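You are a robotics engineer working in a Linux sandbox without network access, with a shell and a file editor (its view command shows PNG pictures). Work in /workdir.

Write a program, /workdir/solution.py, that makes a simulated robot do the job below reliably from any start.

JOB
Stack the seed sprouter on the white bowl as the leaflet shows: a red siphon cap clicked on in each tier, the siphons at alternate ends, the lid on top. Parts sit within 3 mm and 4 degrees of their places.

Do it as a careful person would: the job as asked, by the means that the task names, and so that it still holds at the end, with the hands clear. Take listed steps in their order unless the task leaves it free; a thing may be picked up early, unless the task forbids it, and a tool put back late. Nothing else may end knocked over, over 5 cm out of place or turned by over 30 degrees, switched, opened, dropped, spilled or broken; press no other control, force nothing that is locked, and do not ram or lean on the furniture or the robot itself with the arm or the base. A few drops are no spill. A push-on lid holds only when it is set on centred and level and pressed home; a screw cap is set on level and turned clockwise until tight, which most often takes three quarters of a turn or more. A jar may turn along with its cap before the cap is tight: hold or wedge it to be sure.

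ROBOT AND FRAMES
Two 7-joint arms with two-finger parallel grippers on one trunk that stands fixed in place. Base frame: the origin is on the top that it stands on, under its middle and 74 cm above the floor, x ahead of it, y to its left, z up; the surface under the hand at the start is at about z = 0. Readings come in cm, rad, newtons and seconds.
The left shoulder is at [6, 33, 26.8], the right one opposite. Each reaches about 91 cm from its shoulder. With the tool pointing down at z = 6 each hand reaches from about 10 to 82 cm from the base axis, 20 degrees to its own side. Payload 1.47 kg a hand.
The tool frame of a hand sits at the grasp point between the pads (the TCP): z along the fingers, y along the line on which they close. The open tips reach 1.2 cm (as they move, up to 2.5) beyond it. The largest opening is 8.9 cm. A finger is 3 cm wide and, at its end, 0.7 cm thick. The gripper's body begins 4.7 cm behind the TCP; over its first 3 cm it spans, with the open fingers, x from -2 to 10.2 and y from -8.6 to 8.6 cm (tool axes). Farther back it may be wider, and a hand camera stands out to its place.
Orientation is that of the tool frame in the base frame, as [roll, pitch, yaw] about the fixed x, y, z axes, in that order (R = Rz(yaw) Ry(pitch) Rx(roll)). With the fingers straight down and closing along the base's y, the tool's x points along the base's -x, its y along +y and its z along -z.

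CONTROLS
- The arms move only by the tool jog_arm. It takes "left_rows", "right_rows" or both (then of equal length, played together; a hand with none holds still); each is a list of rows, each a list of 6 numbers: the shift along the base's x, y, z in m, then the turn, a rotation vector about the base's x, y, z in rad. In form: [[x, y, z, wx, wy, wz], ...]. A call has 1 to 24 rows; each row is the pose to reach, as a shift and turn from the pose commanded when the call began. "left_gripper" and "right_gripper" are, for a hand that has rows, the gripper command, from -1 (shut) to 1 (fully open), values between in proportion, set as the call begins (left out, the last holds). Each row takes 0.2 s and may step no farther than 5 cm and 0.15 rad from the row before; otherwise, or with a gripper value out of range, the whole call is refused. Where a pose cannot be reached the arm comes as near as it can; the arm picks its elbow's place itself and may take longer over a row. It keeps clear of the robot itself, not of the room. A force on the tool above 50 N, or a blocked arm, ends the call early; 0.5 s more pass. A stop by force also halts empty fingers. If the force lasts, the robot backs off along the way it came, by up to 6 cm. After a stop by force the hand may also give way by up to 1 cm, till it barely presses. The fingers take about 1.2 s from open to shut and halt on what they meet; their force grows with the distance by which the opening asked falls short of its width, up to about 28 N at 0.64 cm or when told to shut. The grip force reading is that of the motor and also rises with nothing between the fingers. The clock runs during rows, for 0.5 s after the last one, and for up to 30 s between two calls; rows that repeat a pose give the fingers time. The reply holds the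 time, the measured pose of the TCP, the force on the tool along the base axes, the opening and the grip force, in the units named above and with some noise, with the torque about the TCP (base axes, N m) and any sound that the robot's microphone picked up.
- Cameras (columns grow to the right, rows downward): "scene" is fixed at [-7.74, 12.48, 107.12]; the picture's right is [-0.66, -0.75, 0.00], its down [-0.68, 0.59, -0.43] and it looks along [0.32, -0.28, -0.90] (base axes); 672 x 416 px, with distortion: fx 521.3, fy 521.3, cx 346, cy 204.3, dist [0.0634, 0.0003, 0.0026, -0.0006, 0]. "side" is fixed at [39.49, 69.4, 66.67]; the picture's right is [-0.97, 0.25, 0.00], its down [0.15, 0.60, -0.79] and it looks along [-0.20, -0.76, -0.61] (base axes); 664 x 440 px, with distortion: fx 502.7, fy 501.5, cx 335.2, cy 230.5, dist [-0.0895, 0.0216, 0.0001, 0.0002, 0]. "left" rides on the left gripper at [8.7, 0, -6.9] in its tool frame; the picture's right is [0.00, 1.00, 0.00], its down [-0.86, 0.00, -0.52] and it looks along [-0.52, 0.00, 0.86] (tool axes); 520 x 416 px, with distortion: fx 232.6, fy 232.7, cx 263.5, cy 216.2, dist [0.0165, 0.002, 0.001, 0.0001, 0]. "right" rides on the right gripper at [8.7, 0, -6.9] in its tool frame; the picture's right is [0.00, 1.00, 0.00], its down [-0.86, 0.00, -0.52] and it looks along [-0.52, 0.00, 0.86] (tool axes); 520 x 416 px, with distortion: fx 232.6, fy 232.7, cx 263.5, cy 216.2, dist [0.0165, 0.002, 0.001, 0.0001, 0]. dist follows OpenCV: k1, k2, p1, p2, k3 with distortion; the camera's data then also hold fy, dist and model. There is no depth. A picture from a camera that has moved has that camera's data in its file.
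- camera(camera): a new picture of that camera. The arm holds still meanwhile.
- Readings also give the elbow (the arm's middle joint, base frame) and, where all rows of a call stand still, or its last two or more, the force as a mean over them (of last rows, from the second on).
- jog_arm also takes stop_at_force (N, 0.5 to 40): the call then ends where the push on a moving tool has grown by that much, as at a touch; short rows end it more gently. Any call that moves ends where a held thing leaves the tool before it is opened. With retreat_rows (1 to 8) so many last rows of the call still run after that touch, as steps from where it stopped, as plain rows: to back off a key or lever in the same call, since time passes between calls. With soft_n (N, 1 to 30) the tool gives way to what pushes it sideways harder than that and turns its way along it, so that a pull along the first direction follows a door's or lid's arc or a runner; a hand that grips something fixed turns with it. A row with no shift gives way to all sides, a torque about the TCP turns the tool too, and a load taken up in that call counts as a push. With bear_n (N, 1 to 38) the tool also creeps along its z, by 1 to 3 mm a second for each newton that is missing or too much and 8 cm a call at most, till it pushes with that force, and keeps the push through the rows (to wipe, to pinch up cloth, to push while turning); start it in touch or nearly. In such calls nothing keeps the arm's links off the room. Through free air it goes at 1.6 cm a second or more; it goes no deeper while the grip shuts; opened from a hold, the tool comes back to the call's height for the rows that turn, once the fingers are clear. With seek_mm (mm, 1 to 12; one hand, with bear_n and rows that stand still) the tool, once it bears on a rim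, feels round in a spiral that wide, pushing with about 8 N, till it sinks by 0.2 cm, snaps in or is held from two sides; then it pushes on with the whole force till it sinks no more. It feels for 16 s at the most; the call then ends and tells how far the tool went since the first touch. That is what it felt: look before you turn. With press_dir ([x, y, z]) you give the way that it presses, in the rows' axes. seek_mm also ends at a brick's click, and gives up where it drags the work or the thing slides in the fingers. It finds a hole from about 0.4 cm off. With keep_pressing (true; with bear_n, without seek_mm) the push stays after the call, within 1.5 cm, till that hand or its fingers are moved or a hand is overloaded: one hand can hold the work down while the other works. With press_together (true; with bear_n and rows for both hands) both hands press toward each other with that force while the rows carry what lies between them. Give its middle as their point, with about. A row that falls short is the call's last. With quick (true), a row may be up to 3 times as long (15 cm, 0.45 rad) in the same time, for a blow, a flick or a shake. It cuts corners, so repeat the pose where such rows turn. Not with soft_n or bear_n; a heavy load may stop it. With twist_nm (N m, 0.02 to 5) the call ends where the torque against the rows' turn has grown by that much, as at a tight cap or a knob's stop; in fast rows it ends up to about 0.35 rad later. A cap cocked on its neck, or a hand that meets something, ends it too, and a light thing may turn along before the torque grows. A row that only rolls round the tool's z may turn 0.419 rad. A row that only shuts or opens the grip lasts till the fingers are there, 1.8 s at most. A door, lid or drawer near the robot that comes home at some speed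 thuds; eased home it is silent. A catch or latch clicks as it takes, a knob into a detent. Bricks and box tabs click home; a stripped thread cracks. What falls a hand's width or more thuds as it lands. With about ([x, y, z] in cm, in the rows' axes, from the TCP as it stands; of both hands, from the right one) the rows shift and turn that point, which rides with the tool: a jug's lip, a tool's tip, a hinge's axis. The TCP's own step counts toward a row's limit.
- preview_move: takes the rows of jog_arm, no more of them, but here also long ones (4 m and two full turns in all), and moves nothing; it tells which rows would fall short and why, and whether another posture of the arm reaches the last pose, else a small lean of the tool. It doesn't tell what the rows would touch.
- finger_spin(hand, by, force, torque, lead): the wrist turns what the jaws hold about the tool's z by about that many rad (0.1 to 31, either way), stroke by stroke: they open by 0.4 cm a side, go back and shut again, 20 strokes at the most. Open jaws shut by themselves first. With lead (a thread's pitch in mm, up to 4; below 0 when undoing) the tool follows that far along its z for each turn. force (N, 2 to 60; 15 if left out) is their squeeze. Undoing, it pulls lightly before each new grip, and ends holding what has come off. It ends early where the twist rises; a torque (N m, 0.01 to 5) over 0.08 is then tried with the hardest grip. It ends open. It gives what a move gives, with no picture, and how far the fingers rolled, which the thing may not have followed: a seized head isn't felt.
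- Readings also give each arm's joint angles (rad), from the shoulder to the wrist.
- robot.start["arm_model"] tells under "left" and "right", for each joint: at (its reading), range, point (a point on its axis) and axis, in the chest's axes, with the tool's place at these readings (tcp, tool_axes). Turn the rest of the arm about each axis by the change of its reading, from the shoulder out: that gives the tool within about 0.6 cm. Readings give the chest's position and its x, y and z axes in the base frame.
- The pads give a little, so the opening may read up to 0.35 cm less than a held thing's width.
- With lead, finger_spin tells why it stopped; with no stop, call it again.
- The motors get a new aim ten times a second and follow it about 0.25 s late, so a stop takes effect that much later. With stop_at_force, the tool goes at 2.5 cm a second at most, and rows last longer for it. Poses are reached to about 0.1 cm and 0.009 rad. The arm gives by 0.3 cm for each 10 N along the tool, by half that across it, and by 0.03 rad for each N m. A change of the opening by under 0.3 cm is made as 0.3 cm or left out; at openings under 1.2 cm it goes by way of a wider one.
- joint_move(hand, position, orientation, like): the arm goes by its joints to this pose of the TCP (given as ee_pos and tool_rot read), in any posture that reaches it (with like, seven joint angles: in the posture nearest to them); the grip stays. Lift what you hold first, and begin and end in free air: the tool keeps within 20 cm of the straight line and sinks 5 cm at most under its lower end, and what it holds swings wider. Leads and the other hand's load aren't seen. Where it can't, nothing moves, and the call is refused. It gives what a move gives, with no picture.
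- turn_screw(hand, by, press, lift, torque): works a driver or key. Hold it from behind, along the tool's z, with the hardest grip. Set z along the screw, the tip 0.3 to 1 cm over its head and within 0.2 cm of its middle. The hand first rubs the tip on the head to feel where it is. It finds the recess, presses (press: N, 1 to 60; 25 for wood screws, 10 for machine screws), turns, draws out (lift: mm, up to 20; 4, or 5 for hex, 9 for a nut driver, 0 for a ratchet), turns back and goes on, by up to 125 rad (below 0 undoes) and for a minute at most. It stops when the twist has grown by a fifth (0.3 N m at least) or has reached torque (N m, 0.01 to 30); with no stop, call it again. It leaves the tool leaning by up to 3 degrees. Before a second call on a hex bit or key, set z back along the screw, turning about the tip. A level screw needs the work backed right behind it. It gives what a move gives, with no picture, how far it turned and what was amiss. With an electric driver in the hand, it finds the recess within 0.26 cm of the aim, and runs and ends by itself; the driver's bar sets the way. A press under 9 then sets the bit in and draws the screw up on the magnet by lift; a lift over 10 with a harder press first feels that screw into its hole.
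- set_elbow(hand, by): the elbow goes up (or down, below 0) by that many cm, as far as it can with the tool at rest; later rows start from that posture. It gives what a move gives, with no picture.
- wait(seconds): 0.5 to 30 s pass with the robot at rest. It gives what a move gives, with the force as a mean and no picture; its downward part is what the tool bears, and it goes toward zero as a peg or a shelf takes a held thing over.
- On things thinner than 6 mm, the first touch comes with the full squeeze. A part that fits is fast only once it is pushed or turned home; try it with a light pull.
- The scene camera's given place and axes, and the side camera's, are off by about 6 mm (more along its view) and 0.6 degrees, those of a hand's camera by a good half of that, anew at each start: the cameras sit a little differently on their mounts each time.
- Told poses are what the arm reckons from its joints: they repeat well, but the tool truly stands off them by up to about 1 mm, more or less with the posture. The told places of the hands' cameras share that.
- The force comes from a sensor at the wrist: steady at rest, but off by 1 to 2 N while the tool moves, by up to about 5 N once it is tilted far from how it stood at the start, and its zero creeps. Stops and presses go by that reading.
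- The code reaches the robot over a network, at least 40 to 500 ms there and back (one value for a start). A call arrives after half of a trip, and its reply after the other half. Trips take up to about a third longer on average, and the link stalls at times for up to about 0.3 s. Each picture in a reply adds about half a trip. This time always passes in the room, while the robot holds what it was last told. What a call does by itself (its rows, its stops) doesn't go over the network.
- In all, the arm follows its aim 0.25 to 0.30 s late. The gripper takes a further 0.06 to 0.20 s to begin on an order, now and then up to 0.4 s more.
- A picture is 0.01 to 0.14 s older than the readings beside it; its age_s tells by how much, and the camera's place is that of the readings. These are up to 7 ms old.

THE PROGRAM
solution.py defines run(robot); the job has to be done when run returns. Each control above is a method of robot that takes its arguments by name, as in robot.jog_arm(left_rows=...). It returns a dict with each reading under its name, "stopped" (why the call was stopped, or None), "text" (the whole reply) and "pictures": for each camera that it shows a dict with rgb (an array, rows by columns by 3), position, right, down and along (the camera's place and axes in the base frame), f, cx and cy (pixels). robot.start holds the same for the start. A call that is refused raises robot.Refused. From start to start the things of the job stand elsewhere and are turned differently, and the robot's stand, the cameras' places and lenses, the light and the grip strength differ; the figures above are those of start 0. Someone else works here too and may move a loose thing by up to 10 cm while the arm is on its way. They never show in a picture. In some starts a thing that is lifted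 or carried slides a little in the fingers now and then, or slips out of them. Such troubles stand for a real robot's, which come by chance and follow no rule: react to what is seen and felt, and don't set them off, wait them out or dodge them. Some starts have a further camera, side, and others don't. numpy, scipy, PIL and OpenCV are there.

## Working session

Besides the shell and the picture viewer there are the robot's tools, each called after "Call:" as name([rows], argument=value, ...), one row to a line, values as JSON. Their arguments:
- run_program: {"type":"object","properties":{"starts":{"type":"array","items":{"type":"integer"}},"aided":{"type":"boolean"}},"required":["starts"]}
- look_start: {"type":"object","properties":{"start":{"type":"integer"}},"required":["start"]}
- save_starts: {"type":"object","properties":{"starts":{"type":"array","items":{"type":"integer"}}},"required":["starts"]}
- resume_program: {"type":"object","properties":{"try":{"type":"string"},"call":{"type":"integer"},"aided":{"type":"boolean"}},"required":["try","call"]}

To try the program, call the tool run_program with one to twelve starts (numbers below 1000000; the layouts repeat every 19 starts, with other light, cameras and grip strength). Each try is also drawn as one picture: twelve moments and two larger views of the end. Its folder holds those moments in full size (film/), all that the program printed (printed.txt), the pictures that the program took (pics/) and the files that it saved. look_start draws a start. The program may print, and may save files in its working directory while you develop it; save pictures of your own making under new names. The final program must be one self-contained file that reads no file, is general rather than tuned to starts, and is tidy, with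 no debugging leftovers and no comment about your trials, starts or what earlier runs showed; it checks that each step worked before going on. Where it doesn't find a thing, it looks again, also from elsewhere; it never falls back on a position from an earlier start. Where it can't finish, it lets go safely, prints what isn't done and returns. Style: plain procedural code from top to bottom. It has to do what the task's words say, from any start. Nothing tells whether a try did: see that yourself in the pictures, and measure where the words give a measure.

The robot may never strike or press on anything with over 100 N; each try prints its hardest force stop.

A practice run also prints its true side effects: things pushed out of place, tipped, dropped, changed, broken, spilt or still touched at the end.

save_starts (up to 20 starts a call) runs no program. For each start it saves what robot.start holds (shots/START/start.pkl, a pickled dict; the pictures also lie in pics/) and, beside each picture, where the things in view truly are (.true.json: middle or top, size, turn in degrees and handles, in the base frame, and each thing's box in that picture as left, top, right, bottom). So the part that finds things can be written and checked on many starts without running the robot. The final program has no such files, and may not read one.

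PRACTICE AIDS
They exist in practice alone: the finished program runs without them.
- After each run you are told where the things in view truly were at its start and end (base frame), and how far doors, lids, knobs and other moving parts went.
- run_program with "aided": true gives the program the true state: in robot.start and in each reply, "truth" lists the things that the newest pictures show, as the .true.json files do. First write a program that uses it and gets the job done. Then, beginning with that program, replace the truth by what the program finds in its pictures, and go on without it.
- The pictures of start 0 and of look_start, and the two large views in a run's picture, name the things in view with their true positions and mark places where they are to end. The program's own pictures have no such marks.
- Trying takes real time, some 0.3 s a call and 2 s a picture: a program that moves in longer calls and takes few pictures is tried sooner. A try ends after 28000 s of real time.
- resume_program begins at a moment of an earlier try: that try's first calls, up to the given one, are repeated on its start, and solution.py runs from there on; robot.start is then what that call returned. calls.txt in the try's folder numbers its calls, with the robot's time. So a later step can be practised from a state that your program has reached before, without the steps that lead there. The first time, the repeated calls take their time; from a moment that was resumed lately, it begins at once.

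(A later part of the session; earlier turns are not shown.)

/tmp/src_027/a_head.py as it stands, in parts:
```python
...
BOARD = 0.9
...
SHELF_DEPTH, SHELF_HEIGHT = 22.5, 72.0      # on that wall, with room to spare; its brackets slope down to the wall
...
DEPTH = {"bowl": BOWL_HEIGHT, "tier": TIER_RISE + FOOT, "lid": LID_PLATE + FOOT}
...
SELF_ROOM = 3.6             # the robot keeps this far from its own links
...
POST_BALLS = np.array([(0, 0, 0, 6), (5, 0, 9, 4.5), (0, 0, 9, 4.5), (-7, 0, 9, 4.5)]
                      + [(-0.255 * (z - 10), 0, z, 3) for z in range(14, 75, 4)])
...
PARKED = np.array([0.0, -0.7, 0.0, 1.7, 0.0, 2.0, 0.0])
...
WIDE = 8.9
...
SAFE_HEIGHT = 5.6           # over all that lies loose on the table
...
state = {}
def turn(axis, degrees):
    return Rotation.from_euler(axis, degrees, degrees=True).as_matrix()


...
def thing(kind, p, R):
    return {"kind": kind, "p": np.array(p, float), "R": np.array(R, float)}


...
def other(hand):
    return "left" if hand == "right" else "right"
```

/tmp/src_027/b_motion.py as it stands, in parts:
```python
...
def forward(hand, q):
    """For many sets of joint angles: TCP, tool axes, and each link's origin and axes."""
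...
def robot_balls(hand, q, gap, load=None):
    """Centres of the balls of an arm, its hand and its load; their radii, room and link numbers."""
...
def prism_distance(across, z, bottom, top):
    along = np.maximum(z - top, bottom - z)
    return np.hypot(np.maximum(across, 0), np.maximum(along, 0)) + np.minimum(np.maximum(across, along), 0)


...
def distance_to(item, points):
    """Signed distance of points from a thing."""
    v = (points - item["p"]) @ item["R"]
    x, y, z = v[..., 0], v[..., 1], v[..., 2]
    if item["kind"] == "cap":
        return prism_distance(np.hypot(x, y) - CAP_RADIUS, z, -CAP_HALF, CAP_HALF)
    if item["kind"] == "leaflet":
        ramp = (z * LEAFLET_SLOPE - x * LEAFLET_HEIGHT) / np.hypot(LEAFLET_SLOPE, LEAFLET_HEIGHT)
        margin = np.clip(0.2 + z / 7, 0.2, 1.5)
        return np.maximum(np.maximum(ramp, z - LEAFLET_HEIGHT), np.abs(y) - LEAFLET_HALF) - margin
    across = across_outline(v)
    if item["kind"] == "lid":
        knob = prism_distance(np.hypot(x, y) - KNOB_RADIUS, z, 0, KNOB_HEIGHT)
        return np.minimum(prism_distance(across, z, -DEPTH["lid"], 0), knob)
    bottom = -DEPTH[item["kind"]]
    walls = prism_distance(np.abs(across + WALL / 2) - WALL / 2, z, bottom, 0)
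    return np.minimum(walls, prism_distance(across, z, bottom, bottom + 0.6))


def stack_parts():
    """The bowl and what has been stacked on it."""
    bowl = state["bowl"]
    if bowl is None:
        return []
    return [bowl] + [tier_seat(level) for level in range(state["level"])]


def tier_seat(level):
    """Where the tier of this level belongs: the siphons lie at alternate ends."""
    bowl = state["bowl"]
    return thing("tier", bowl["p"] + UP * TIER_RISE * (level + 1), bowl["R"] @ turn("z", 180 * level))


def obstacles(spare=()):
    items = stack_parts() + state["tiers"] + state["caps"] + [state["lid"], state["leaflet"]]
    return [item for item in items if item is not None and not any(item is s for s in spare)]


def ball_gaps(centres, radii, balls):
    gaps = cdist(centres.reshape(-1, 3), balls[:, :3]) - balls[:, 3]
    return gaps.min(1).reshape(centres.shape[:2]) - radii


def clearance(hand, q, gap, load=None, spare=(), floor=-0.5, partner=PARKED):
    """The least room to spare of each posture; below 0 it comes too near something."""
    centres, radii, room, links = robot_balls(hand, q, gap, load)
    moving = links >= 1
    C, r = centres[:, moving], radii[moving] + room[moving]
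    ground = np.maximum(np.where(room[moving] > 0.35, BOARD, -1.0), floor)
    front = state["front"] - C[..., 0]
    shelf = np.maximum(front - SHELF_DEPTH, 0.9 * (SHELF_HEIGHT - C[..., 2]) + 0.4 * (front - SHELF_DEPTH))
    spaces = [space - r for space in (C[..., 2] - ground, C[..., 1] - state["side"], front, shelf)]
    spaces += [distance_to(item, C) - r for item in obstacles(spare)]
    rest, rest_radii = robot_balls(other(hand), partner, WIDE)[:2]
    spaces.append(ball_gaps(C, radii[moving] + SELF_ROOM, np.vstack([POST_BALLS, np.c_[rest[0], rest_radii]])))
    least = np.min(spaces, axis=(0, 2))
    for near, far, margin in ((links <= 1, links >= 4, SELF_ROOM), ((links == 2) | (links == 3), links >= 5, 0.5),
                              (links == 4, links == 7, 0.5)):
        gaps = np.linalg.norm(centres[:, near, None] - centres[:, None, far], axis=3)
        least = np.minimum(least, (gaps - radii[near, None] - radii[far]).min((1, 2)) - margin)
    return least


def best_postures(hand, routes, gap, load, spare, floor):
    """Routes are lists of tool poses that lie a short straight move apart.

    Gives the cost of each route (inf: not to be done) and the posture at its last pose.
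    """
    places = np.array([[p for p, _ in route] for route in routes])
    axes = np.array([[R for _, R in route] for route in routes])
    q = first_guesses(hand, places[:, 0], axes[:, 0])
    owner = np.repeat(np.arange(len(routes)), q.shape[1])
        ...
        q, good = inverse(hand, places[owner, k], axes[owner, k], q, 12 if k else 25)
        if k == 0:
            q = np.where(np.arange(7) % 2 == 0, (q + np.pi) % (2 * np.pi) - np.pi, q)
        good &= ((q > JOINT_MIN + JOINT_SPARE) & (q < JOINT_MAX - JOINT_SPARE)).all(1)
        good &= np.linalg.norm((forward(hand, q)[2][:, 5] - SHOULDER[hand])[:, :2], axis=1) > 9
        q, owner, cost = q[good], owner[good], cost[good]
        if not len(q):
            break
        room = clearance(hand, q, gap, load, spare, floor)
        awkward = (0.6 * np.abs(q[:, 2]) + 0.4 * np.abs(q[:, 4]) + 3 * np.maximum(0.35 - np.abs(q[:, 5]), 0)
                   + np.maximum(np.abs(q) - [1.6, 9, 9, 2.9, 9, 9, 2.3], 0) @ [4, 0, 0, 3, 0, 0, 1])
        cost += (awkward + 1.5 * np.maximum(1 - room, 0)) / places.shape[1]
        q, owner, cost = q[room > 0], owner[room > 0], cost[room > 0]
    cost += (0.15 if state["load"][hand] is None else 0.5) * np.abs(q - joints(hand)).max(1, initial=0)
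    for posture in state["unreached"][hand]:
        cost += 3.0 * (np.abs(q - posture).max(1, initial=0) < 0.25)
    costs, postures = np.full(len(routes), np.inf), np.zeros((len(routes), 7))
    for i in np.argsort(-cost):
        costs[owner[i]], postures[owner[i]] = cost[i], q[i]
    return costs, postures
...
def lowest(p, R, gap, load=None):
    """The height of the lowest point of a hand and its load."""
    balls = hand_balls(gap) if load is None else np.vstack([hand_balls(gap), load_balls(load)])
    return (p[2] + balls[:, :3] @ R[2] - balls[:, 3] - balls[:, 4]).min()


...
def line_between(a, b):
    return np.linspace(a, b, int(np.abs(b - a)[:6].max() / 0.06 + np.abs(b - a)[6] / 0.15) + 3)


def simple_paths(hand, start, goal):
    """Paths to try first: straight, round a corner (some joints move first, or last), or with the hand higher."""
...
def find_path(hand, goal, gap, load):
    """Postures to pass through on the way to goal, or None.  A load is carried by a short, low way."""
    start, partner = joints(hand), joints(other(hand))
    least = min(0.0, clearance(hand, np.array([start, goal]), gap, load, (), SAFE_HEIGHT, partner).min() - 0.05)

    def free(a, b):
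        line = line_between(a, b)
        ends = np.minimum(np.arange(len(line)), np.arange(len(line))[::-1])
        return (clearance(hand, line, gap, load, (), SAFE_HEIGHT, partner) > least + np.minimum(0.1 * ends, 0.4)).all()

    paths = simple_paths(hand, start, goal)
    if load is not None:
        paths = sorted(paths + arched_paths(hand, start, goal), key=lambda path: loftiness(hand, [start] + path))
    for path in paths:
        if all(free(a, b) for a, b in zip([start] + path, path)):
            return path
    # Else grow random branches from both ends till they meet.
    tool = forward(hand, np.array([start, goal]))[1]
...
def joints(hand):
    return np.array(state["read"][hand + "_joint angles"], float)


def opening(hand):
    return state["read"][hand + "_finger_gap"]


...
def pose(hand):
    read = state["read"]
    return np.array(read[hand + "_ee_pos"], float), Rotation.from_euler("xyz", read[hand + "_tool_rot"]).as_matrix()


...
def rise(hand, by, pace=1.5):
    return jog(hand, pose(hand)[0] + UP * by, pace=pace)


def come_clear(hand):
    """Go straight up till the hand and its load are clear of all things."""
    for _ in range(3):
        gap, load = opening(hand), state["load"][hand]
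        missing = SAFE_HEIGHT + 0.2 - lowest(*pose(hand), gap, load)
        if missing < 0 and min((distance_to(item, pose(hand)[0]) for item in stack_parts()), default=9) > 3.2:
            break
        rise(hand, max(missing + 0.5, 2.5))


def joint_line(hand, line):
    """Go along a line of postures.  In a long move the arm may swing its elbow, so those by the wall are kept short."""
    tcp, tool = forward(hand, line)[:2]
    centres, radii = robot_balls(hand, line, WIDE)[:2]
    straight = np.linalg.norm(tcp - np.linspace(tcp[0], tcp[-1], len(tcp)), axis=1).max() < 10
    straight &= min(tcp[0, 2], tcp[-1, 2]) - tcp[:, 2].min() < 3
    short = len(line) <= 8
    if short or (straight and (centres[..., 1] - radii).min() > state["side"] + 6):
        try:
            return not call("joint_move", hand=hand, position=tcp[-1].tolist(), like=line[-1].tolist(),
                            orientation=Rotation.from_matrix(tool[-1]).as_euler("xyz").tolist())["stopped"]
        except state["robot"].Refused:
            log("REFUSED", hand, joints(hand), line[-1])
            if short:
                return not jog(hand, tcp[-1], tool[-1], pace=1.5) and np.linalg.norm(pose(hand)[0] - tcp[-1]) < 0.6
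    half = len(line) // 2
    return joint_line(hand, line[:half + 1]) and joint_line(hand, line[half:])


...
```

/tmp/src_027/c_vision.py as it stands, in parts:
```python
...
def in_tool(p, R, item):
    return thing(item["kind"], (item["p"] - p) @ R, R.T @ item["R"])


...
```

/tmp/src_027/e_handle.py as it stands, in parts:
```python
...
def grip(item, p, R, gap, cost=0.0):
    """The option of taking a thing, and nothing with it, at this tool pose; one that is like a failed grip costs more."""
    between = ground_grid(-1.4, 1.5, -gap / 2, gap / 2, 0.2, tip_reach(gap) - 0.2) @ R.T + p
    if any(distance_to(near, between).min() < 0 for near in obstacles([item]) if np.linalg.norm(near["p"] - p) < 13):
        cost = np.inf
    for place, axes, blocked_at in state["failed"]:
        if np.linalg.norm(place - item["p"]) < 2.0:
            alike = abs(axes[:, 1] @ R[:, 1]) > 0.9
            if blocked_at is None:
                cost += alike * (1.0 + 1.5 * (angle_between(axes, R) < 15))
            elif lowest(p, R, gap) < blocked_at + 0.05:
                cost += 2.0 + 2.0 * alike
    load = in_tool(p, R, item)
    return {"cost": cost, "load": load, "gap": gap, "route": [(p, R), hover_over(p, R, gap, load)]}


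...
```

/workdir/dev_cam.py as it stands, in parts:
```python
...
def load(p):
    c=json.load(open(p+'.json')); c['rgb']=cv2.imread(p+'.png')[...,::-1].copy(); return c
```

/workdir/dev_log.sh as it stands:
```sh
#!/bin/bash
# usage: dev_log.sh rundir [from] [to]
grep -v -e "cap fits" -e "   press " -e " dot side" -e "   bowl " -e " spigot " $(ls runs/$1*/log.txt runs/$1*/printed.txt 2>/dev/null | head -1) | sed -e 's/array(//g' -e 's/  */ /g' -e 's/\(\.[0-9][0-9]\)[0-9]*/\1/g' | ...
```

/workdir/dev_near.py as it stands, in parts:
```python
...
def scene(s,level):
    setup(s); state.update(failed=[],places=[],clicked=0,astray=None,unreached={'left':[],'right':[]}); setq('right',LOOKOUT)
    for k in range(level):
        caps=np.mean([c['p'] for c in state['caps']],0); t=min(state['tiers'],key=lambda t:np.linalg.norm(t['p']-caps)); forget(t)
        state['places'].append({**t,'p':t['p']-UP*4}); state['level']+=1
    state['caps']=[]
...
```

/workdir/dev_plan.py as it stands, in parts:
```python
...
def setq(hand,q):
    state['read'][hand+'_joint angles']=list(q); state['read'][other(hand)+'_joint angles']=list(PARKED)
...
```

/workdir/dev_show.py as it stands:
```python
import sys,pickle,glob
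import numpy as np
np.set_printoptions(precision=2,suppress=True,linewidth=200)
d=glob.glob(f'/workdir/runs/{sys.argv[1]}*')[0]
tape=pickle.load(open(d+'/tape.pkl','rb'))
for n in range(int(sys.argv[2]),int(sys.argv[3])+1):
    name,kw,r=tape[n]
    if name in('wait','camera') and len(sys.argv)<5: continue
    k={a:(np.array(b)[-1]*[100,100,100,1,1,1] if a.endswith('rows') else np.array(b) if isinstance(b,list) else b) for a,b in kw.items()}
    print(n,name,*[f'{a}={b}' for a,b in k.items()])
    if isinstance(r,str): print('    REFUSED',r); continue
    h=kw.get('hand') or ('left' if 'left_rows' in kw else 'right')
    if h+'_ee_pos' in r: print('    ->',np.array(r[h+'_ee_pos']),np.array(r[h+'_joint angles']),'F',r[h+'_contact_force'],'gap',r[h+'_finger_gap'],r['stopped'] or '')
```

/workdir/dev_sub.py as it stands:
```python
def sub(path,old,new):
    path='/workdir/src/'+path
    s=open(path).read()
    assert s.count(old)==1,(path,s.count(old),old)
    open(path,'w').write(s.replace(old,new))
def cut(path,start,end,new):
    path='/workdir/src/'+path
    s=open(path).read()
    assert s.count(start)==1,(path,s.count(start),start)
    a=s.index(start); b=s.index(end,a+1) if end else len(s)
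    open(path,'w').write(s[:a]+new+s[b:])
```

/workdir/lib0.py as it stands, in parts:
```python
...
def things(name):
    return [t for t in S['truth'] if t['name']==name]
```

```bash
cd /workdir && python dev_show.py 027_start132 436 450; python - <<'E'
import pickle
t=pickle.load(open('/workdir/runs/027_start132/tape.pkl','rb'))
for n in (440,441,442): print(n,t[n][0],t[n][1],'\n',t[n][2]['text'][:1500])
E
cat dev_pic.py
```

```text
436 jog_arm right_rows=[ 0.06  0.03 -4.67 -0.    0.    0.  ] stop_at_force=4.5
    -> [24.46 22.91  6.59] [ 1.22  0.59  0.03  1.71 -0.02  0.84  0.68] F [0.1, -0.1, -0.4] gap 2.49 
437 jog_arm right_rows=[ 0.06 -0.09 -1.28 -0.    0.    0.  ] stop_at_force=3.5
    -> [24.56 22.86  5.21] [ 1.22  0.61  0.04  1.72 -0.02  0.81  0.67] F [0.2, -0.2, -0.4] gap 2.49 
438 jog_arm right_rows=[0. 0. 0. 0. 0. 0.] right_gripper=-1.0
    -> [24.56 22.85  5.18] [ 1.22  0.61  0.04  1.72 -0.02  0.81  0.67] F [0.1, -0.3, -0.3] gap 0.29 
439 jog_arm right_rows=[0. 0. 1. 0. 0. 0.]
    -> [24.56 22.79  6.28] [ 1.22  0.59  0.04  1.72 -0.02  0.83  0.67] F [0.3, 0.0, -1.0] gap 0.29 
440 jog_arm right_rows=[-0.04  0.03  4.92  0.    0.    0.  ]
    -> [24.5  22.82 11.2 ] [ 1.21  0.51  0.04  1.69 -0.02  0.94  0.67] F [0.4, 0.0, -0.8] gap 0.29 
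441 joint_move hand=right position=[15.25  6.24 19.69] like=[ 0.66 -0.23  0.65  2.33  0.17  1.   -0.42] orientation=[-3.14 -0.    1.63]
    -> [15.03  6.35 19.98] [ 0.66 -0.23  0.65  2.32  0.17  1.02 -0.41] F [-3.7, 2.3, 3.5] gap 0.32 
444 joint_move hand=right position=[30.49 -5.65 19.5 ] like=[ 0.57 -0.32  0.28  2.46  0.06  0.99  0.  ] orientation=[ 3.11 -0.01  0.79]
    -> [30.47 -5.67 19.52] [ 0.56 -0.33  0.28  2.46  0.06  0.99  0.  ] F [0.4, 0.0, -1.1] gap 0.29 
445 joint_move hand=right position=[ 32.36 -12.42  14.9 ] like=[ 0.55 -0.36  0.13  2.64  0.03  0.85  0.29] orientation=[ 3.12 -0.02  0.36]
    -> [ 32.35 -12.44  14.92] [ 0.55 -0.36  0.12  2.64  0.02  0.85  0.29] F [0.2, -0.5, -0.8] gap 0.29 
446 joint_move hand=right position=[ 31.97 -17.63  11.05] like=[ 0.54 -0.39  0.    2.79 -0.    0.73  0.54] orientation=[ 3.14 -0.    0.  ]
    -> [ 32.27 -17.48  11.81] [ 0.54 -0.42 -0.01  2.8   0.01  0.73  0.52] F [-2.3, -0.4, 13.2] gap 0.49 
447 jog_arm right_rows=[ 0.  0. -4.  0.  0.  0.] stop_at_force=3.5
    -> [ 32.45 -17.37  11.98] [ 0.54 -0.43 -0.02  2.81  0.02  0.72  0.51] F [-0.8, 0.0, 6.1] gap 0.35 stopped in row 4 (right hand): the force on the tool changed by as much as was asked; the commanded pose now lies on the row's line, as far along as the tool got
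448 jog_arm right_rows=[0. 0. 0. 0. 0. 0.] right_gripper=-0.4382022471910113
    -> [ 32.47 -17.36  12.06] [ 0.54 -0.43 -0.02  2.81  0.03  0.71  0.5 ] F [0.3, -0.3, -0.2] gap 2.49 
449 jog_arm right_rows=[0.  0.  3.5 0.  0.  0. ]
    -> [ 32.31 -17.43  15.18] [ 0.53 -0.5  -0.    2.75  0.01  0.85  0.52] F [0.3, -0.4, -0.5] gap 2.49 
450 joint_move hand=right position=[ 31.3  -11.57  16.85] like=[ 0.63 -0.4  -0.    2.62  0.16  0.93 -0.1 ] orientation=[-3.02 -0.    0.64]
    -> [ 31.31 -11.55  16.89] [ 0.63 -0.4   0.    2.62  0.16  0.93 -0.11] F [0.3, -0.1, -0.3] gap 2.49 
440 jog_arm {'right_rows': [[-7.060533268352032e-05, 5.033837689187238e-05, 0.009839999999999998, 0.0, 0.0, 0.0], [-0.00014121066536704064, 0.00010067675378374476, 0.019679999999999996, 0.0, 0.0, 0.0], [-0.00021181599805056094, 0.0001510151306756171, 0.029519999999999998, 0.0, 0.0, 0.0], [-0.0002824213307340813, 0.0002013535075674895, 0.03935999999999999, 0.0, 0.0, 0.0], [-0.0003530266634176016, 0.0002516918844593619, 0.049199999999999994, 0.0, 0.0, 0.0]]} 
 clock: 601.4
left_ee_pos: [26.81, 33.01, 54.25]
left_tool_rot: [-3.14, -0.143, -0.004]
left_contact_force: [0.5, -0.1, -0.3]
left_ft_torque: [0.01, 0.08, -0.02]
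left_finger_gap: 8.87
left_grasp_force: 0.0
left_joint angles: [-0.01, -0.702, 0.005, 1.702, 0.003, 1.998, -0.01]
left_elbow: [-8.89, 32.81, 52.6]
right_ee_pos: [24.5, 22.82, 11.2]
right_tool_rot: [-3.135, 0.004, 0.588]
right_contact_force: [0.4, 0.0, -0.8]
right_ft_torque: [0.0, 0.02, 0.0]
right_finger_gap: 0.29
right_grasp_force: 24.9
right_joint angles: [1.211, 0.511, 0.044, 1.689, -0.017, 0.939, 0.67]
right_elbow: [12.52, -15.2, 49.8]
right joints allow a turn about the tool's z of: [2.967, -4.189]
chest position: [-0.0, 0.0, 26.79]
chest axes: [[1.0, 0.0, 0.0], [0.0, 1.0, 0.0], [0.0, 0.0, 1.0]]
441 joint_move {'hand': 'right', 'position': [15.253478069099454, 6.2394086950958405, 19.693899211562073], 'like': [0.6564935876176434, -0.23492344475577112, 0.6507787774605402, 2.3303047806063684, 0.1683199743861129, 1.0047764060129385, -0.42269041765692245], 'orientation': [-3.141592604565585, -0.001198452422134677, 1.6258738841334366]} 
 clock: 603.6
left_ee_pos: [26.81, 33.0, 54.25]
left_tool_rot: [-3.14, -0.143, -0.004]
left_contact_force: [0.5, 0.3, -0.2]
left_ft_torque: [-0.05, 0.07, -0.03]
left_finger_gap: 8.87
left_grasp_force: 0.1
left_joint angles: [-0.01, -0.702, 0.005, 1.702, 0.003, 1.998, -0.01]
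left_elbow: [-8.89, 32.81, 52.6]
right_ee_pos: [15.03, 6.35, 19.98]
right_tool_rot: [-3.137, 0.003, 1.621]
right_contact_force: [-3.7, 2.3, 3.5]
right_ft_torque: [-0.2, 0.14, -0.33]
right_finger_gap: 0.32
right_grasp_force: 25.4
right_joint angles: [0.66, -0.23, 0.651, 2.318, 0.168, 1.021, -0.414]
right_elbow: [1.99, -32.11, 56.31]
chest position: [-0.0, 0.0, 26.79]
chest axes: [[1.0, 0.0, 0.0], [0.0, 1.0, 0.0], [0.0, 0.0, 1.0]]
442 wait {'seconds': 0.5} 
 clock: 604.6
left_ee_pos: [26.81, 33.0, 54.25]
left_tool_rot: [-3.14, -0.143, -0.004]
left_contact_force: [0.4, -0.1, -0.4]
left_mean force: [0.45, -0.01, -0.34]
left_ft_torque: [0.01, 0.05, -0.02]
left_finger_gap: 8.87
left_grasp_force: 0.0
left_joint angles: [-0.01, -0.702, 0.005, 1.702, 0.003, 1.998, -0.01]
left_elbow: [-8.89, 32.81, 52.6]
right_ee_pos: [15.02, 6.36, 19.97]
right_tool_rot: [-3.137, 0.005, 1.621]
right_contact_force: [-3.9, 2.2, 3.5]
right_mean force: [-3.78, 2.22, 3.46]
right_ft_torque: [-0.22, 0.15, -0.35]
right_finger_gap: 0.32
right_grasp_force: 24.9
right_joint angles: [0.66, -0.229, 0.651, 2.316, 0.166, 1.023, -0.412]
right_elbow: [1.99, -32.11, 56.31]
chest position: [-0.0, 0.0, 26.79]
chest axes: [[1.0, 0.0, 0.0], [0.0, 1.0, 0.0], [0.0, 0.0, 1.0]]
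from dev_tape import *
ims=[]
for a in sys.argv[1:]:
    r,n=a.split(':'); run=load_run(r); n=min(run['shots'],key=lambda k:abs(k-int(n))); v=get_view(run,n)
    im=draw(v,S=1,gain=1.4,mask=False); cv2.putText(im,f'{r}:{n}',(5,15),0,0.5,(0,255,255),1); ims.append(im)
    print(r,n,[(t['name'][:10],t['centre'],t['yaw'],t['tilt']) for t in run['shots'][n]['truth'] or [] if 'cap' in t['name']],pose(v['name'])[0],opening(v['name']))
while len(ims)%2: ims.append(ims[0]*0)
cv2.imwrite('v/p.png',np.vstack([np.hstack(ims[k:k+2]) for k in range(0,len(ims),2)]))
```

```bash
cd /workdir && cat > /tmp/t.py <<'E'
from dev_near import *
scene(18,2)
state['bowl']=thing('bowl',(18.6,9.1,4.8),turn('z',93)); state['tiers']=[]
q0=np.array([1.211, 0.511, 0.044, 1.689, -0.017, 0.939, 0.67]); q1=np.array([0.6565,-0.235,0.651,2.330,0.168,1.005,-0.4227])
setq('right',q0); p,R=[x[0] for x in forward('right',q0)[:2]]
load=in_tool(p,R,thing('tier',(20.2,25.7,p[2]-0.32),turn('z',34))); print(load['p'])
line=line_between(q0,q1)
print('all',clearance('right',line,0.3,load,(),SAFE_HEIGHT))
C,r,room,l=robot_balls('right',line,0.3,load)
print('stack',np.min([(distance_to(i,C)-r-room).min(1) for i in stack_parts()],0))
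print('post',(ball_gaps(C[:,l>=1],r[l>=1]+SELF_ROOM,POST_BALLS)).min(1))
print(find_path('right',q1,0.3,load))
E
PYTHONPATH=.:$PYTHONPATH python /tmp/t.py
```

```text
[-2.   -4.77  0.36]
all [ 0.97  0.25 -0.59 -0.79  0.17  0.25  0.11  0.74  1.49  1.96  1.48  0.8   0.43  0.29  0.49  0.92  0.2  -0.39 -0.82 -1.14 -1.32 -1.68]
stack [ 1.14  0.25 -0.59 -0.79  0.17  0.25  0.11  0.74  1.49  2.01  2.46  2.85  3.19  3.45  3.65  3.79  3.87  3.89  3.87  3.89  3.83  3.5 ]
post [13.2  12.44 11.47 10.55  9.64  8.77  7.95  7.17  6.45  5.69  4.88  4.11  3.3   2.46  1.68  0.92  0.2  -0.39 -0.82 -1.14 -1.32 -1.68]
[array([ 0.66, -0.23,  0.65,  2.33,  0.17,  1.  , -0.42])]
```

```bash
cd /workdir && grep -n "clearance(" src/*.py dev_*.py ex_fault.py | grep -v "^src/b_motion" ; python - <<'E'
from dev_sub import *
sub('b_motion.py','''    bottom = -DEPTH[item["kind"]]
    walls =''','''    if item["kind"] == "stack":
        return prism_distance(across, z, -item["p"][2], 0)
    bottom = -DEPTH[item["kind"]]
    walls =''')
sub('b_motion.py','''def tier_seat(level):''','''def solid_stack():
    """The stack as one block, which a travelling hand stays out of."""
    return [{**top, "kind": "stack"} for top in stack_parts()[-1:]]


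def tier_seat(level):''')
cut('b_motion.py','def clearance(hand','def best_postures','''def clearances(hand, q, gap, load, items, floor, partner=PARKED):
    """For each posture, the room to spare toward each thing in turn; below 0 it comes too near."""
    centres, radii, room, links = robot_balls(hand, q, gap, load)
    moving = links >= 1
    C, r = centres[:, moving], radii[moving] + room[moving]
    ground = np.maximum(np.where(room[moving] > 0.35, BOARD, -1.0), floor)
    front = state["front"] - C[..., 0]
    shelf = np.maximum(front - SHELF_DEPTH, 0.9 * (SHELF_HEIGHT - C[..., 2]) + 0.4 * (front - SHELF_DEPTH))
    spaces = [space - r for space in (C[..., 2] - ground, C[..., 1] - state["side"], front, shelf)]
    spaces += [distance_to(item, C) - r for item in items]
    rest, rest_radii = robot_balls(other(hand), partner, WIDE)[:2]
    spaces += [ball_gaps(C, radii[moving] + SELF_ROOM, balls) for balls in (POST_BALLS, np.c_[rest[0], rest_radii])]
    for near, far, margin in ((links <= 1, links >= 4, SELF_ROOM), ((links == 2) | (links == 3), links >= 5, 0.5),
                              (links == 4, links == 7, 0.5)):
        gaps = np.linalg.norm(centres[:, near, None] - centres[:, None, far], axis=3)
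        spaces.append((gaps - radii[near, None] - radii[far]).min(2) - margin)
    return np.stack([space.min(1) for space in spaces], 1)


''')
sub('b_motion.py','room = clearance(hand, q, gap, load, spare, floor)','room = clearances(hand, q, gap, load, obstacles(spare), floor).min(1)')
sub('b_motion.py','''    start, partner = joints(hand), joints(other(hand))
    least = min(0.0, clearance(hand, np.array([start, goal]), gap, load, (), SAFE_HEIGHT, partner).min() - 0.05)

    def free(a, b):
        line = line_between(a, b)
        ends = np.minimum(np.arange(len(line)), np.arange(len(line))[::-1])
        return (clearance(hand, line, gap, load, (), SAFE_HEIGHT, partner) > least + np.minimum(0.1 * ends, 0.4)).all()
''','''    start = joints(hand)
    scene = (gap, load, obstacles() + solid_stack(), SAFE_HEIGHT, joints(other(hand)))
    least = np.minimum(clearances(hand, np.array([start, goal]), *scene).min(0) - 0.05, 0)

    def free(a, b):
        line = line_between(a, b)
        line = np.linspace(a, b, 2 * len(line) - 1)
        ends = np.minimum(np.arange(len(line)), np.arange(len(line))[::-1])
        return (clearances(hand, line, *scene) > least + np.minimum(0.05 * ends, 0.4)[:, None]).all()
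''')
cut('b_motion.py','def come_clear(hand)','def joint_line','''def come_clear(hand):
    """Go straight up till the hand and its load are clear of all things."""
    for _ in range(6):
        gap, load = opening(hand), state["load"][hand]
        missing = SAFE_HEIGHT + 0.2 - lowest(*pose(hand), gap, load)
        centres, radii, _, links = robot_balls(hand, joints(hand), gap, load)
        if missing < 0 and all((distance_to(block, centres) - radii)[0, links == 7].min() > 0.7 for block in solid_stack()):
            break
        rise(hand, max(missing + 0.5, 2.5))


''')
E
cat > /tmp/t.py <<'E'
from dev_near import *
scene(18,2)
state['bowl']=thing('bowl',(18.6,9.1,4.8),turn('z',93)); state['tiers']=[]
q0=np.array([1.211, 0.511, 0.044, 1.689, -0.017, 0.939, 0.67]); q1=np.array([0.6565,-0.235,0.651,2.330,0.168,1.005,-0.4227])
setq('right',q0); p,R=[x[0] for x in forward('right',q0)[:2]]
load=in_tool(p,R,thing('tier',(20.2,25.7,p[2]-0.32),turn('z',34))); print(load['p'])
t0=time.time(); path=find_path('right',q1,0.3,load); print(path,time.time()-t0)
for a,b in zip([q0]+path,path):
  line=line_between(a,b); C,r,room,l=robot_balls('right',line,0.3,load)
  print('stack',(distance_to(solid_stack()[0],C)-r).min(1)); print(forward('right',line)[0][:,2])
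E
PYTHONPATH=.:$PYTHONPATH python /tmp/t.py; W=200 ./dev_log.sh 027_start135 370 500;  W=200 ./dev_log.sh 027_start133 90 180
```

```text
[-2.   -4.77  0.36]
[array([1.05, 0.35, 0.12, 1.55, 0.03, 1.25, 0.4 ]), array([0.93, 0.25, 0.21, 1.53, 0.05, 1.36, 0.19]), array([ 0.84,  0.13,  0.29,  1.65,  0.08,  1.35, -0.  ]), array([ 0.75,  0.01,  0.37,  1.74,  0.1 ,  1.37, -0.19]), array([ 0.68, -0.13,  0.47,  1.95,  0.12,  1.29, -0.35]), array([ 0.66, -0.23,  0.65,  2.33,  0.17,  1.  , -0.42])] 0.33797717094421387
stack [1.44 1.14 0.78 0.76 2.15 3.81 5.51 7.21 8.89]
[11.24 12.9  14.56 16.24 17.92 19.6  21.29 22.97 24.65]
stack [ 8.89 10.   11.09 12.16 13.21 14.25]
[24.65 25.76 26.85 27.93 29.01 30.06]
stack [14.25 14.54 14.82 15.06 15.28 15.48]
[30.06 30.39 30.7  30.98 31.24 31.47]
stack [15.48 15.78 16.05 16.3  16.52 16.72]
[31.47 31.81 32.12 32.4  32.66 32.88]
stack [16.72 16.35 15.95 15.53 15.08 14.61 14.12]
[32.88 32.53 32.15 31.73 31.28 30.8  30.3 ]
stack [14.12 12.85 11.57 10.29  9.02  7.75  6.42  5.1   3.77]
[30.3  29.01 27.7  26.39 25.06 23.73 22.39 21.05 19.71]
[371 560s] on stack tier [0.01 0.08 0.03] yaw 0.29 tilt 0.08 found 1.0 0.04 
[371 560s] STEP fit_siphon 0 level 3
[378 569s] cap [ 22.82 -35.87 1.18] [0. 0. 1.] found 1.0 0.05 
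[378 569s] end 1.0 facing 1.0 ratio 0.05
[378 569s] end 1.0 facing 0.82 ratio 0.44
[378 569s] cap plan ('right', 13.21, 50, [-0.2 , -0. , 2.65]), [ 0.64, -0. , 0.77]), [-0.38, -0.1 , 0.04, 2.63, 0.12, 1.31, 0.11]))
[385 582s] cap from hover [-0.06 0.01 -0.03] found 0.98 
[387 588s] lowered [0.1 0.04 0.69] [0. 0. 0.6] True
[393 596s] stack [33.66 -2.99 14.99] 76.39 shift [-0.02 -0.01 0.03] found 0.99 0.02 tilt 0.02 
[399 603s] survey ('lid', [ 43.2, -39.7, 1.8]), 0.99) ('tier', [ 43.2, -39.3, 4.9]), 0.66) ('tier', [34.4, -0.9, 4.9]), 0.47) ('tier', [ 6. , -32.5, 4.9]), 0.39) ('tier', [55.2, 7.9, 4.9]), 0.37) ('ti
[399 603s] STEP fit_siphon 1 level 3
[407 618s] cap [ 22.78 -35.81 1.25] [0. 0. 1.] found 0.89 0.06 
[407 618s] end 1.0 facing 1.0 ratio 0.1
[407 618s] end 1.0 facing 0.82 ratio 0.19
[407 618s] cap plan ('left', 14.7, 50, [-0.2 , 0. , 2.65]), [0.64, 0. , 0.77]), [1.01, 0.97, 0.17, 1.12, 0.63, 1.1 , 1.33]))
[411 625s] cap from hover [ 0.04 0.07 -0.06] found 1.0 
[416 634s] lowered [-0. -0.03 0.64] [ 0.2 -1.1 -0.1] True
[422 642s] stack [33.66 -2.96 14.95] 76.65 shift [ 0. 0.02 -0.04] found 1.0 0.02 tilt 0.01 
[428 649s] survey ('lid', [ 43.2, -39.7, 1.8]), 0.99) ('tier', [ 43.2, -39.3, 4.9]), 0.66) ('tier', [34.4, -0.9, 4.9]), 0.46) ('tier', [ 6. , -32.5, 4.9]), 0.4) ('tier', [55.2, 7.9, 4.9]), 0.37) ('tie
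[428 649s] STEP fit_siphon 2 level 3
[436 662s] cap [ 22.81 -35.82 1.29] [0. 0. 1.] found 0.88 0.06 
[436 662s] end 1.0 facing 1.0 ratio 0.13
[436 662s] end 1.0 facing 0.82 ratio 0.18
[436 662s] cap plan ('right', 17.25, 50, [-0.2 , -0. , 2.65]), [0.64, 0. , 0.77]), [-0.69, -0.19, 0.09, 2.72, 0.31, 1.27, 0.25]))
[443 677s] cap from hover [-0.02 -0.14 -0.07] found 0.65 
[448 686s] lowered [ 0.04 -0.05 0.64] [0.4 0. 0.6] True
[457 697s] stack [33.66 -2.98 14.97] 76.34 shift [ 0. -0.02 0.02] found 1.0 0.02 tilt 0.03 
[463 704s] survey ('lid', [ 43.2, -39.7, 1.8]), 0.99) ('tier', [ 43.2, -39.3, 4.9]), 0.66) ('tier', [34.4, -0.9, 4.9]), 0.47) ('tier', [ 6. , -32.5, 4.9]), 0.39) ('tier', [55.2, 7.9, 4.9]), 0.37) ('ti
[463 704s] STEP fit_siphon 3 level 3
[471 719s] cap [ 22.79 -35.83 1.24] [0. 0. 1.] found 0.88 0.06 
[471 719s] end 1.0 facing 1.0 ratio 0.17
[471 719s] end 1.0 facing 0.82 ratio 0.18
[471 719s] cap plan ('left', 18.29, 0, [0. , 0. , 2.45]), [-0., 0., 1.]), [ 1.21, 1.08, 0.3 , 0.77, -0.28, 1.31, 1.95]))
[475 725s] cap from hover [ 0.03 0.06 -0.02] found 0.94 
[480 735s] lowered [ 0.03 0.03 -0.06] [-0.3 0. -0.2] False
[481 737s] shut 1.68 [-0.3 0.3 0. ] [-0.06 0. 2.41]
[486 747s] lowered [ 0.09 -0.04 0.71] [-0.2 -0.2 0.1] True
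[486 747s] set down 0.11 1.68
[497 760s] cap [ 39.91 -22.87 2.06] [0. 0. 1.] found 0.98 0.06 
[497 760s] end 1.0 facing 1.0 ratio 0.11
[497 760s] end 1.0 facing 0.82 ratio 0.17
[497 760s] cap plan ('right', 9.96, -30, [-0.35, 0. , 2.55]), [-0.87, 0. , 0.5 ]), [-0.99, 0.58, 0.82, 2.17, 0.39, 1.28, -2.45]))
[93 145s] on stack tier [ 0.02 0.04 -0.01] yaw -0.48 tilt 0.46 found 1.0 0.04 
[93 145s] STEP fit_siphon 0 level 1
[99 153s] cap [ 17.71 -28.42 2.1 ] [0. 0. 1.] found 0.85 0.05 
[99 153s] end 1.0 facing 1.0 ratio 1.36
[99 153s] end 1.0 facing 0.8 ratio 1.21
[99 153s] cap plan ('left', 1.87, -30, [ 0.95, -0. , 1.7 ]), [-0.5 , 0. , -0.87]), [1.2 , 1.18, 0.14, 0.6 , 0.22, 1.75, 0.75]))
[101 156s] REFUSED left [ 1.22 0.63 -0.25 1.35 0.07 1.54 0.53] [1.2 1.18 0.14 0.6 0.22 1.75 0.75]
[103 158s] REFUSED left [ 1.2 0.93 -0.02 0.95 0.14 1.65 0.65] [1.2 1.18 0.14 0.6 0.22 1.75 0.75]
[108 167s] stack [23.44 -9.15 8.16] -172.03 shift [ 0.02 0.01 -0.01] found 1.0 0.03 tilt 0.06 
[115 175s] survey ('lid', [ 36.8, -45.1, 1.8]), 0.99) ('tier', [34.8, 23.7, 4.9]), 0.9) ('tier', [26. , 9.3, 4.9]), 0.82) ('tier', [ 36.8, -44.7, 4.9]), 0.66) ('tier', [26. , -7.9, 4.9]), 0.44) ('tier
[115 175s] STEP fit_siphon 1 level 1
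[123 188s] cap [ 17.72 -28.43 2.14] [0. 0. 1.] found 0.93 0.05 
[123 188s] end 1.0 facing 1.0 ratio 1.37
[123 188s] end 1.0 facing 0.8 ratio 1.18
[123 188s] cap plan ('left', 2.04, -30, [ 0.95, -0. , 1.7 ]), [-0.5 , 0. , -0.87]), [ 1.08, 1.22, 0.53, 0.61, -0.11, 1.74, 0.85]))
[125 191s] REFUSED left [ 1.05 0.92 0.4 1. -0.48 1.8 0.06] [ 1.08 1.22 0.53 0.61 -0.11 1.74 0.85]
[127 192s] REFUSED left [ 1.06 1.08 0.48 0.79 -0.29 1.77 0.5 ] [ 1.08 1.22 0.53 0.61 -0.11 1.74 0.85]
[132 200s] stack [23.44 -9.18 8.15] -172.14 shift [ 0. -0.03 -0.02] found 1.0 0.02 tilt 0.04 
[139 210s] survey ('lid', [ 36.8, -45.1, 1.8]), 0.99) ('tier', [34.4, 23.7, 4.9]), 0.91) ('tier', [26. , 9.3, 4.9]), 0.81) ('tier', [ 36.8, -44.7, 4.9]), 0.66) ('tier', [23.6, -6.7, 4.9]), 0.44) ('tie
[139 210s] STEP fit_siphon 2 level 1
[147 222s] cap [ 17.71 -28.41 2.08] [0. 0. 1.] found 0.93 0.05 
[147 222s] end 1.0 facing 1.0 ratio 1.37
[147 222s] end 1.0 facing 0.8 ratio 1.2
[147 222s] cap plan ('left', 2.41, -30, [0.95, 0. , 1.7 ]), [-0.5 , 0. , -0.87]), [1.21, 0.62, 0.03, 1.65, 0.66, 0.89, 1.33]))
[152 232s] cap from hover [-0.02 -0.03 -0. ] found 1.0 
[157 241s] lowered [-0. -0.01 -0.01] [ 0.1 -0.1 0. ] False
[158 242s] shut 1.67 [ 0.2 0. -0.1] [ 0.95 -0. 1.7 ]
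[163 252s] lowered [ 0.04 -0.03 0.74] [0.1 0. 0.5] True
[163 252s] set down 0.14 1.67
[174 265s] cap [ 29.93 -27.72 1.96] [0. 0. 1.] found 0.84 0.07 
[174 265s] end 1.0 facing 1.0 ratio 1.14
[174 265s] end 1.0 facing 0.81 ratio 1.17
[174 265s] cap plan ('left', 0.74, None, [0. , 0. , 2.3]), [ 0., 0., -1.]), [ 1.2 , 0.76, -0. , 1.32, 0. , 1.06, 1.98]))
[178 269s] cap from hover [-0.02 -0.04 -0.01] found 0.96 
[180 276s] lowered [ 0.01 -0.06 0. ] [-0.1 0.3 -0.3] False
```

```bash
cd /workdir && cat > /tmp/r.py <<'E'
import pickle,glob,numpy as np
np.set_printoptions(precision=2,suppress=True,linewidth=200)
lo=[]
for d in sorted(glob.glob('runs/02[4-7]_*')):
    try: t=pickle.load(open(d+'/tape.pkl','rb'))
    except Exception: continue
    for n,(c,kw,r) in enumerate(t):
        if isinstance(r,str): print(d[5:],n,c,kw.get('hand'),np.array(kw.get('like',[])),np.array(kw.get('position',[])),r[:160])
        elif c=='joint_move' and kw['like'][3]<0.8: lo.append((kw['hand'],np.array(kw['like']),np.array(r[kw['hand']+'_joint angles'])))
for l in sorted(lo,key=lambda l:l[1][3])[:25]: print(*l)
E
python /tmp/r.py
cat > /tmp/t.py <<'E'
from dev_near import *
scene(18,2)
state['bowl']=thing('bowl',(18.6,9.1,4.8),turn('z',93)); state['tiers']=[]
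q0=np.array([1.211, 0.511, 0.044, 1.689, -0.017, 0.939, 0.67]); q1=np.array([0.6565,-0.235,0.651,2.330,0.168,1.005,-0.4227])
setq('right',q0); p,R=[x[0] for x in forward('right',q0)[:2]]
load=in_tool(p,R,thing('tier',(20.2,25.7,p[2]-0.32),turn('z',34))); print(load['p'])
sc=(0.3, load, obstacles() + solid_stack(), SAFE_HEIGHT, PARKED)
least = np.minimum(clearances('right', np.array([q0, q1]), *sc).min(0) - 0.05, 0); print(least)
for path in simple_paths('right',q0,q1):
    m=np.min([clearances('right',np.linspace(a,b,30),*sc).min(0) for a,b in zip([q0]+path,path)],0)
    print(len(path),forward('right',np.array(path))[0][:,2],np.minimum(m-least,1))
E
PYTHONPATH=.:$PYTHONPATH python /tmp/t.py
```

```text
026_start114 95 joint_move left [1.2  1.18 0.14 0.61 0.22 1.75 0.75] [ 17.74 -28.42   9.35] it found no way there; nothing moved
026_start114 97 joint_move left [1.2  1.18 0.14 0.61 0.22 1.75 0.75] [ 17.74 -28.42   9.35] it found no way there; nothing moved
026_start114 99 joint_move left [1.2  1.18 0.14 0.61 0.22 1.75 0.75] [ 17.74 -28.42   9.35] it found no way there; nothing moved
026_start114 121 joint_move left [ 1.08  1.22  0.53  0.61 -0.11  1.74  0.85] [ 17.75 -28.42   9.35] it found no way there; nothing moved
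026_start114 123 joint_move left [ 1.08  1.22  0.53  0.61 -0.11  1.74  0.85] [ 17.75 -28.42   9.35] it found no way there; nothing moved
027_start126 365 joint_move left [ 1.4   1.15 -0.19  0.8  -0.45  1.82  2.34] [ 34.13 -17.86   9.09] it found no way there; nothing moved
027_start133 101 joint_move left [1.2  1.18 0.14 0.6  0.22 1.75 0.75] [ 17.74 -28.44   9.35] it found no way there; nothing moved
027_start133 103 joint_move left [1.2  1.18 0.14 0.6  0.22 1.75 0.75] [ 17.74 -28.44   9.35] it found no way there; nothing moved
027_start133 125 joint_move left [ 1.08  1.22  0.53  0.61 -0.11  1.74  0.85] [ 17.74 -28.44   9.35] it found no way there; nothing moved
027_start133 127 joint_move left [ 1.08  1.22  0.53  0.61 -0.11  1.74  0.85] [ 17.74 -28.44   9.35] it found no way there; nothing moved
left [1.3  1.14 0.06 0.59 0.08 1.44 1.32] [ 1.33  1.13 -0.03  0.62  0.16  1.43  1.29]
left [1.31 1.14 0.03 0.59 0.11 1.44 1.31] [1.31 1.15 0.02 0.58 0.12 1.44 1.31]
left [1.31 1.14 0.03 0.6  0.11 1.44 1.31] [ 1.33  1.12 -0.04  0.63  0.17  1.42  1.29]
right [ 1.09  1.17 -0.06  0.6  -0.06  1.19  0.57] [ 1.1   1.17 -0.07  0.6  -0.05  1.19  0.56]
right [ 1.49  1.31 -0.6   0.64  0.12  2.24  2.6 ] [ 1.49  1.29 -0.56  0.67  0.09  2.23  2.61]
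right [ 1.18  1.14 -0.    0.66  0.    1.35 -1.7 ] [ 1.19  1.13 -0.02  0.67  0.02  1.34 -1.7 ]
right [ 1.12  1.12  0.01  0.68  0.    1.33 -0.21] [ 1.12  1.11 -0.01  0.7   0.02  1.32 -0.21]
left [ 1.27  1.13 -0.16  0.69 -0.28  1.67  2.25] [ 1.28  1.12 -0.17  0.71 -0.27  1.66  2.24]
left [ 1.36  1.27 -0.3   0.7  -0.53  1.85  2.21] [ 1.36  1.27 -0.3   0.69 -0.53  1.85  2.21]
left [ 1.38  1.2  -0.17  0.7  -0.46  1.86  2.32] [ 1.41  1.2  -0.23  0.72 -0.41  1.85  2.31]
left [ 1.29  1.13 -0.02  0.7  -0.77  2.03  2.24] [ 1.31  1.13 -0.08  0.71 -0.72  2.02  2.22]
left [ 1.22  1.11  0.    0.71 -0.    1.33 -1.92] [ 1.21  1.1   0.05  0.72 -0.05  1.32 -1.9 ]
left [ 1.28  1.24  0.    0.72 -0.75  1.94  2.33] [ 1.29  1.22 -0.04  0.75 -0.71  1.92  2.33]
left [ 1.1   1.19 -0.12  0.72 -0.43  1.01  1.26] [ 1.11  1.19 -0.14  0.72 -0.4   1.    1.25]
right [ 1.26  1.1   0.    0.72 -0.    1.32  1.  ] [ 1.29  1.1  -0.06  0.72  0.06  1.32  0.98]
left [ 1.28  1.23 -0.    0.73 -0.74  1.94  2.33] [ 1.29  1.24 -0.04  0.72 -0.72  1.93  2.32]
left [ 1.28  1.23 -0.    0.73 -0.74  1.94  2.33] [ 1.28  1.23 -0.03  0.72 -0.72  1.93  2.32]
left [ 1.29  1.1   0.03  0.73  0.14  1.16 -0.84] [ 1.32  1.1  -0.05  0.74  0.2   1.16 -0.86]
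right [ 1.15  1.09 -0.05  0.73 -0.01  1.32 -0.6 ] [ 1.15  1.09 -0.02  0.75 -0.04  1.31 -0.59]
left [ 1.28  1.17 -0.01  0.73 -0.75  1.98  2.29] [ 1.29  1.18 -0.04  0.71 -0.73  1.98  2.28]
left [ 1.28  1.23 -0.    0.74 -0.74  1.93  2.33] [ 1.3   1.23 -0.07  0.74 -0.69  1.92  2.32]
left [ 1.28  1.17 -0.01  0.74 -0.75  1.98  2.29] [ 1.29  1.17 -0.02  0.73 -0.74  1.98  2.28]
left [ 1.06  0.99 -0.    0.74 -0.    0.87  0.01] [ 1.06  0.99 -0.01  0.73  0.01  0.88  0.01]
left [ 1.06  0.99 -0.    0.74 -0.    0.87  0.01] [ 1.06  1.   -0.    0.72 -0.01  0.88  0.02]
right [ 1.26  1.09  0.    0.74 -0.    1.31  1.  ] [ 1.29  1.09 -0.06  0.74  0.05  1.31  0.98]
[-2.   -4.77  0.36]
[ 0.    0.    0.    0.    0.    0.    0.    0.    0.    0.   -1.73  0.    0.    0.    0.  ]
1 [19.71] [ 1.    1.    1.    1.    1.    0.11 -0.89  1.    1.   -1.72  0.05  0.3   1.    1.    1.  ]
2 [21.72 19.71] [ 1.    1.    1.    1.    1.    0.25 -0.84  1.    1.   -1.67  0.05  0.97  1.    1.    1.  ]
2 [18.06 19.71] [ 1.    1.    1.    1.    1.    0.29 -0.18  1.    1.   -0.18  0.05 -3.72  1.    1.    1.  ]
2 [15.24 19.71] [ 1.    1.    1.    1.    1.    1.    0.26  1.    1.    0.26  0.05 -0.54  1.    1.    1.  ]
2 [23.71 19.71] [ 1.    1.    1.    1.    1.    0.38 -0.91  1.    1.   -1.37  0.05 -1.1   1.    1.    1.  ]
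3 [15.24 23.71 19.71] [ 1.    1.    1.    1.    1.    1.    0.55  1.    1.    0.55  0.05 -1.6   1.    1.    1.  ]
2 [19.24 19.71] [ 1.    1.    1.    1.    1.    1.    1.    1.    1.    1.    0.05 -1.43  1.    1.    1.  ]
2 [27.71 19.71] [ 1.    1.    1.    1.    1.    0.57 -0.92  1.    1.   -1.05  0.05 -1.58  1.    1.    1.  ]
3 [19.24 27.71 19.71] [ 1.    1.    1.    1.    1.    1.    1.    1.    1.    1.    0.05 -1.73  1.    1.    1.  ]
2 [25.24 19.71] [ 1.    1.    1.    1.    1.    1.    1.    1.    1.    1.    0.05 -3.28  1.    1.    1.  ]
2 [33.71 19.71] [ 1.    1.    1.    1.    1.    0.67 -0.55  1.    1.   -0.55  0.05 -1.27  1.    1.    1.  ]
3 [25.24 33.71 19.71] [ 1.    1.    1.    1.    1.    1.    1.    1.    1.    1.    0.05 -3.28  1.    1.    1.  ]
```

```bash
cd /workdir && python - <<'E'
from dev_sub import *
sub('b_motion.py','''        awkward = (0.6 * np.abs(q[:, 2]) + 0.4 * np.abs(q[:, 4]) + 3 * np.maximum(0.35 - np.abs(q[:, 5]), 0)
                   + np.maximum(np.abs(q) - [1.6, 9, 9, 2.9, 9, 9, 2.3], 0) @ [4, 0, 0, 3, 0, 0, 1])
''','''        awkward = (np.maximum(np.abs(q) - [1.6, 9, 0, 2.9, 0, 9, 2.3], 0) @ [4, 0, 0.6, 3, 0.4, 0, 1]
                   + np.maximum([0, 0, 0, 0.9, 0, 0.35, 0] - np.abs(q), 0) @ [0, 0, 0, 4, 0, 3, 0])
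''')
sub('e_handle.py','cost += 2.0 + 2.0 * alike','cost += 3.0 + 3.0 * alike')
E
(timeout 560 python dev_plan.py 0 1 2 3 4 5 6 7 8 9 > /tmp/p1.txt &); timeout 560 python dev_plan.py 10 11 12 13 14 15 16 17 18 > /tmp/p2.txt; sleep 15; cat /tmp/p1.txt /tmp/p2.txt | grep -e NOPATH -e FAIL -e "^tier" -e "^cap" -e "^lid"; cat /tmp/p1.txt /tmp/p2.txt | awk '{print $1,$NF}' | tr '\n' ';'; python build.py dev
```

```text
tier 30 [13.93 17.32 17.32 19.09] [27.89 33.1  38.42 42.86] [1. 1. 2. 2.]
capR 34 [ 9.   11.48 14.05 17.98] [18.9  25.25 32.04 33.56] [2. 2. 3. 4.]
cap 30 [17.32 20.72 20.72 20.72] [22.68 24.53 26.28 30.34] [1. 1. 2. 2.]
lid 10 [26.72 26.72 26.73 26.86] [44.17 47.16 47.9  50.33] [1. 1. 2. 2.]
tier 27 [14.05 17.32 17.32 18.03] [27.74 33.86 39.33 45.44] [1.  1.5 2.  2. ]
capR 31 [ 8.89  9.31 13.92 18.12] [17.52 24.84 33.05 34.22] [2. 2. 2. 6.]
cap 27 [17.32 20.72 20.72 20.72] [23.09 25.2  28.74 33.72] [1.  1.5 2.  2. ]
lid 9 [26.72 26.72 26.91 27.31] [41.05 44.42 46.3  46.46] [1. 1. 1. 1.]
0 8s;1 7s;2 11s;3 7s;4 9s;5 5s;6 6s;7 6s;8 6s;9 8s;tier 2.];capR 4.];cap 2.];lid 2.];10 8s;11 8s;12 8s;13 7s;14 4s;15 10s;16 6s;17 8s;18 7s;tier ];capR 6.];cap ];lid 1.];dev 2014 lines
```

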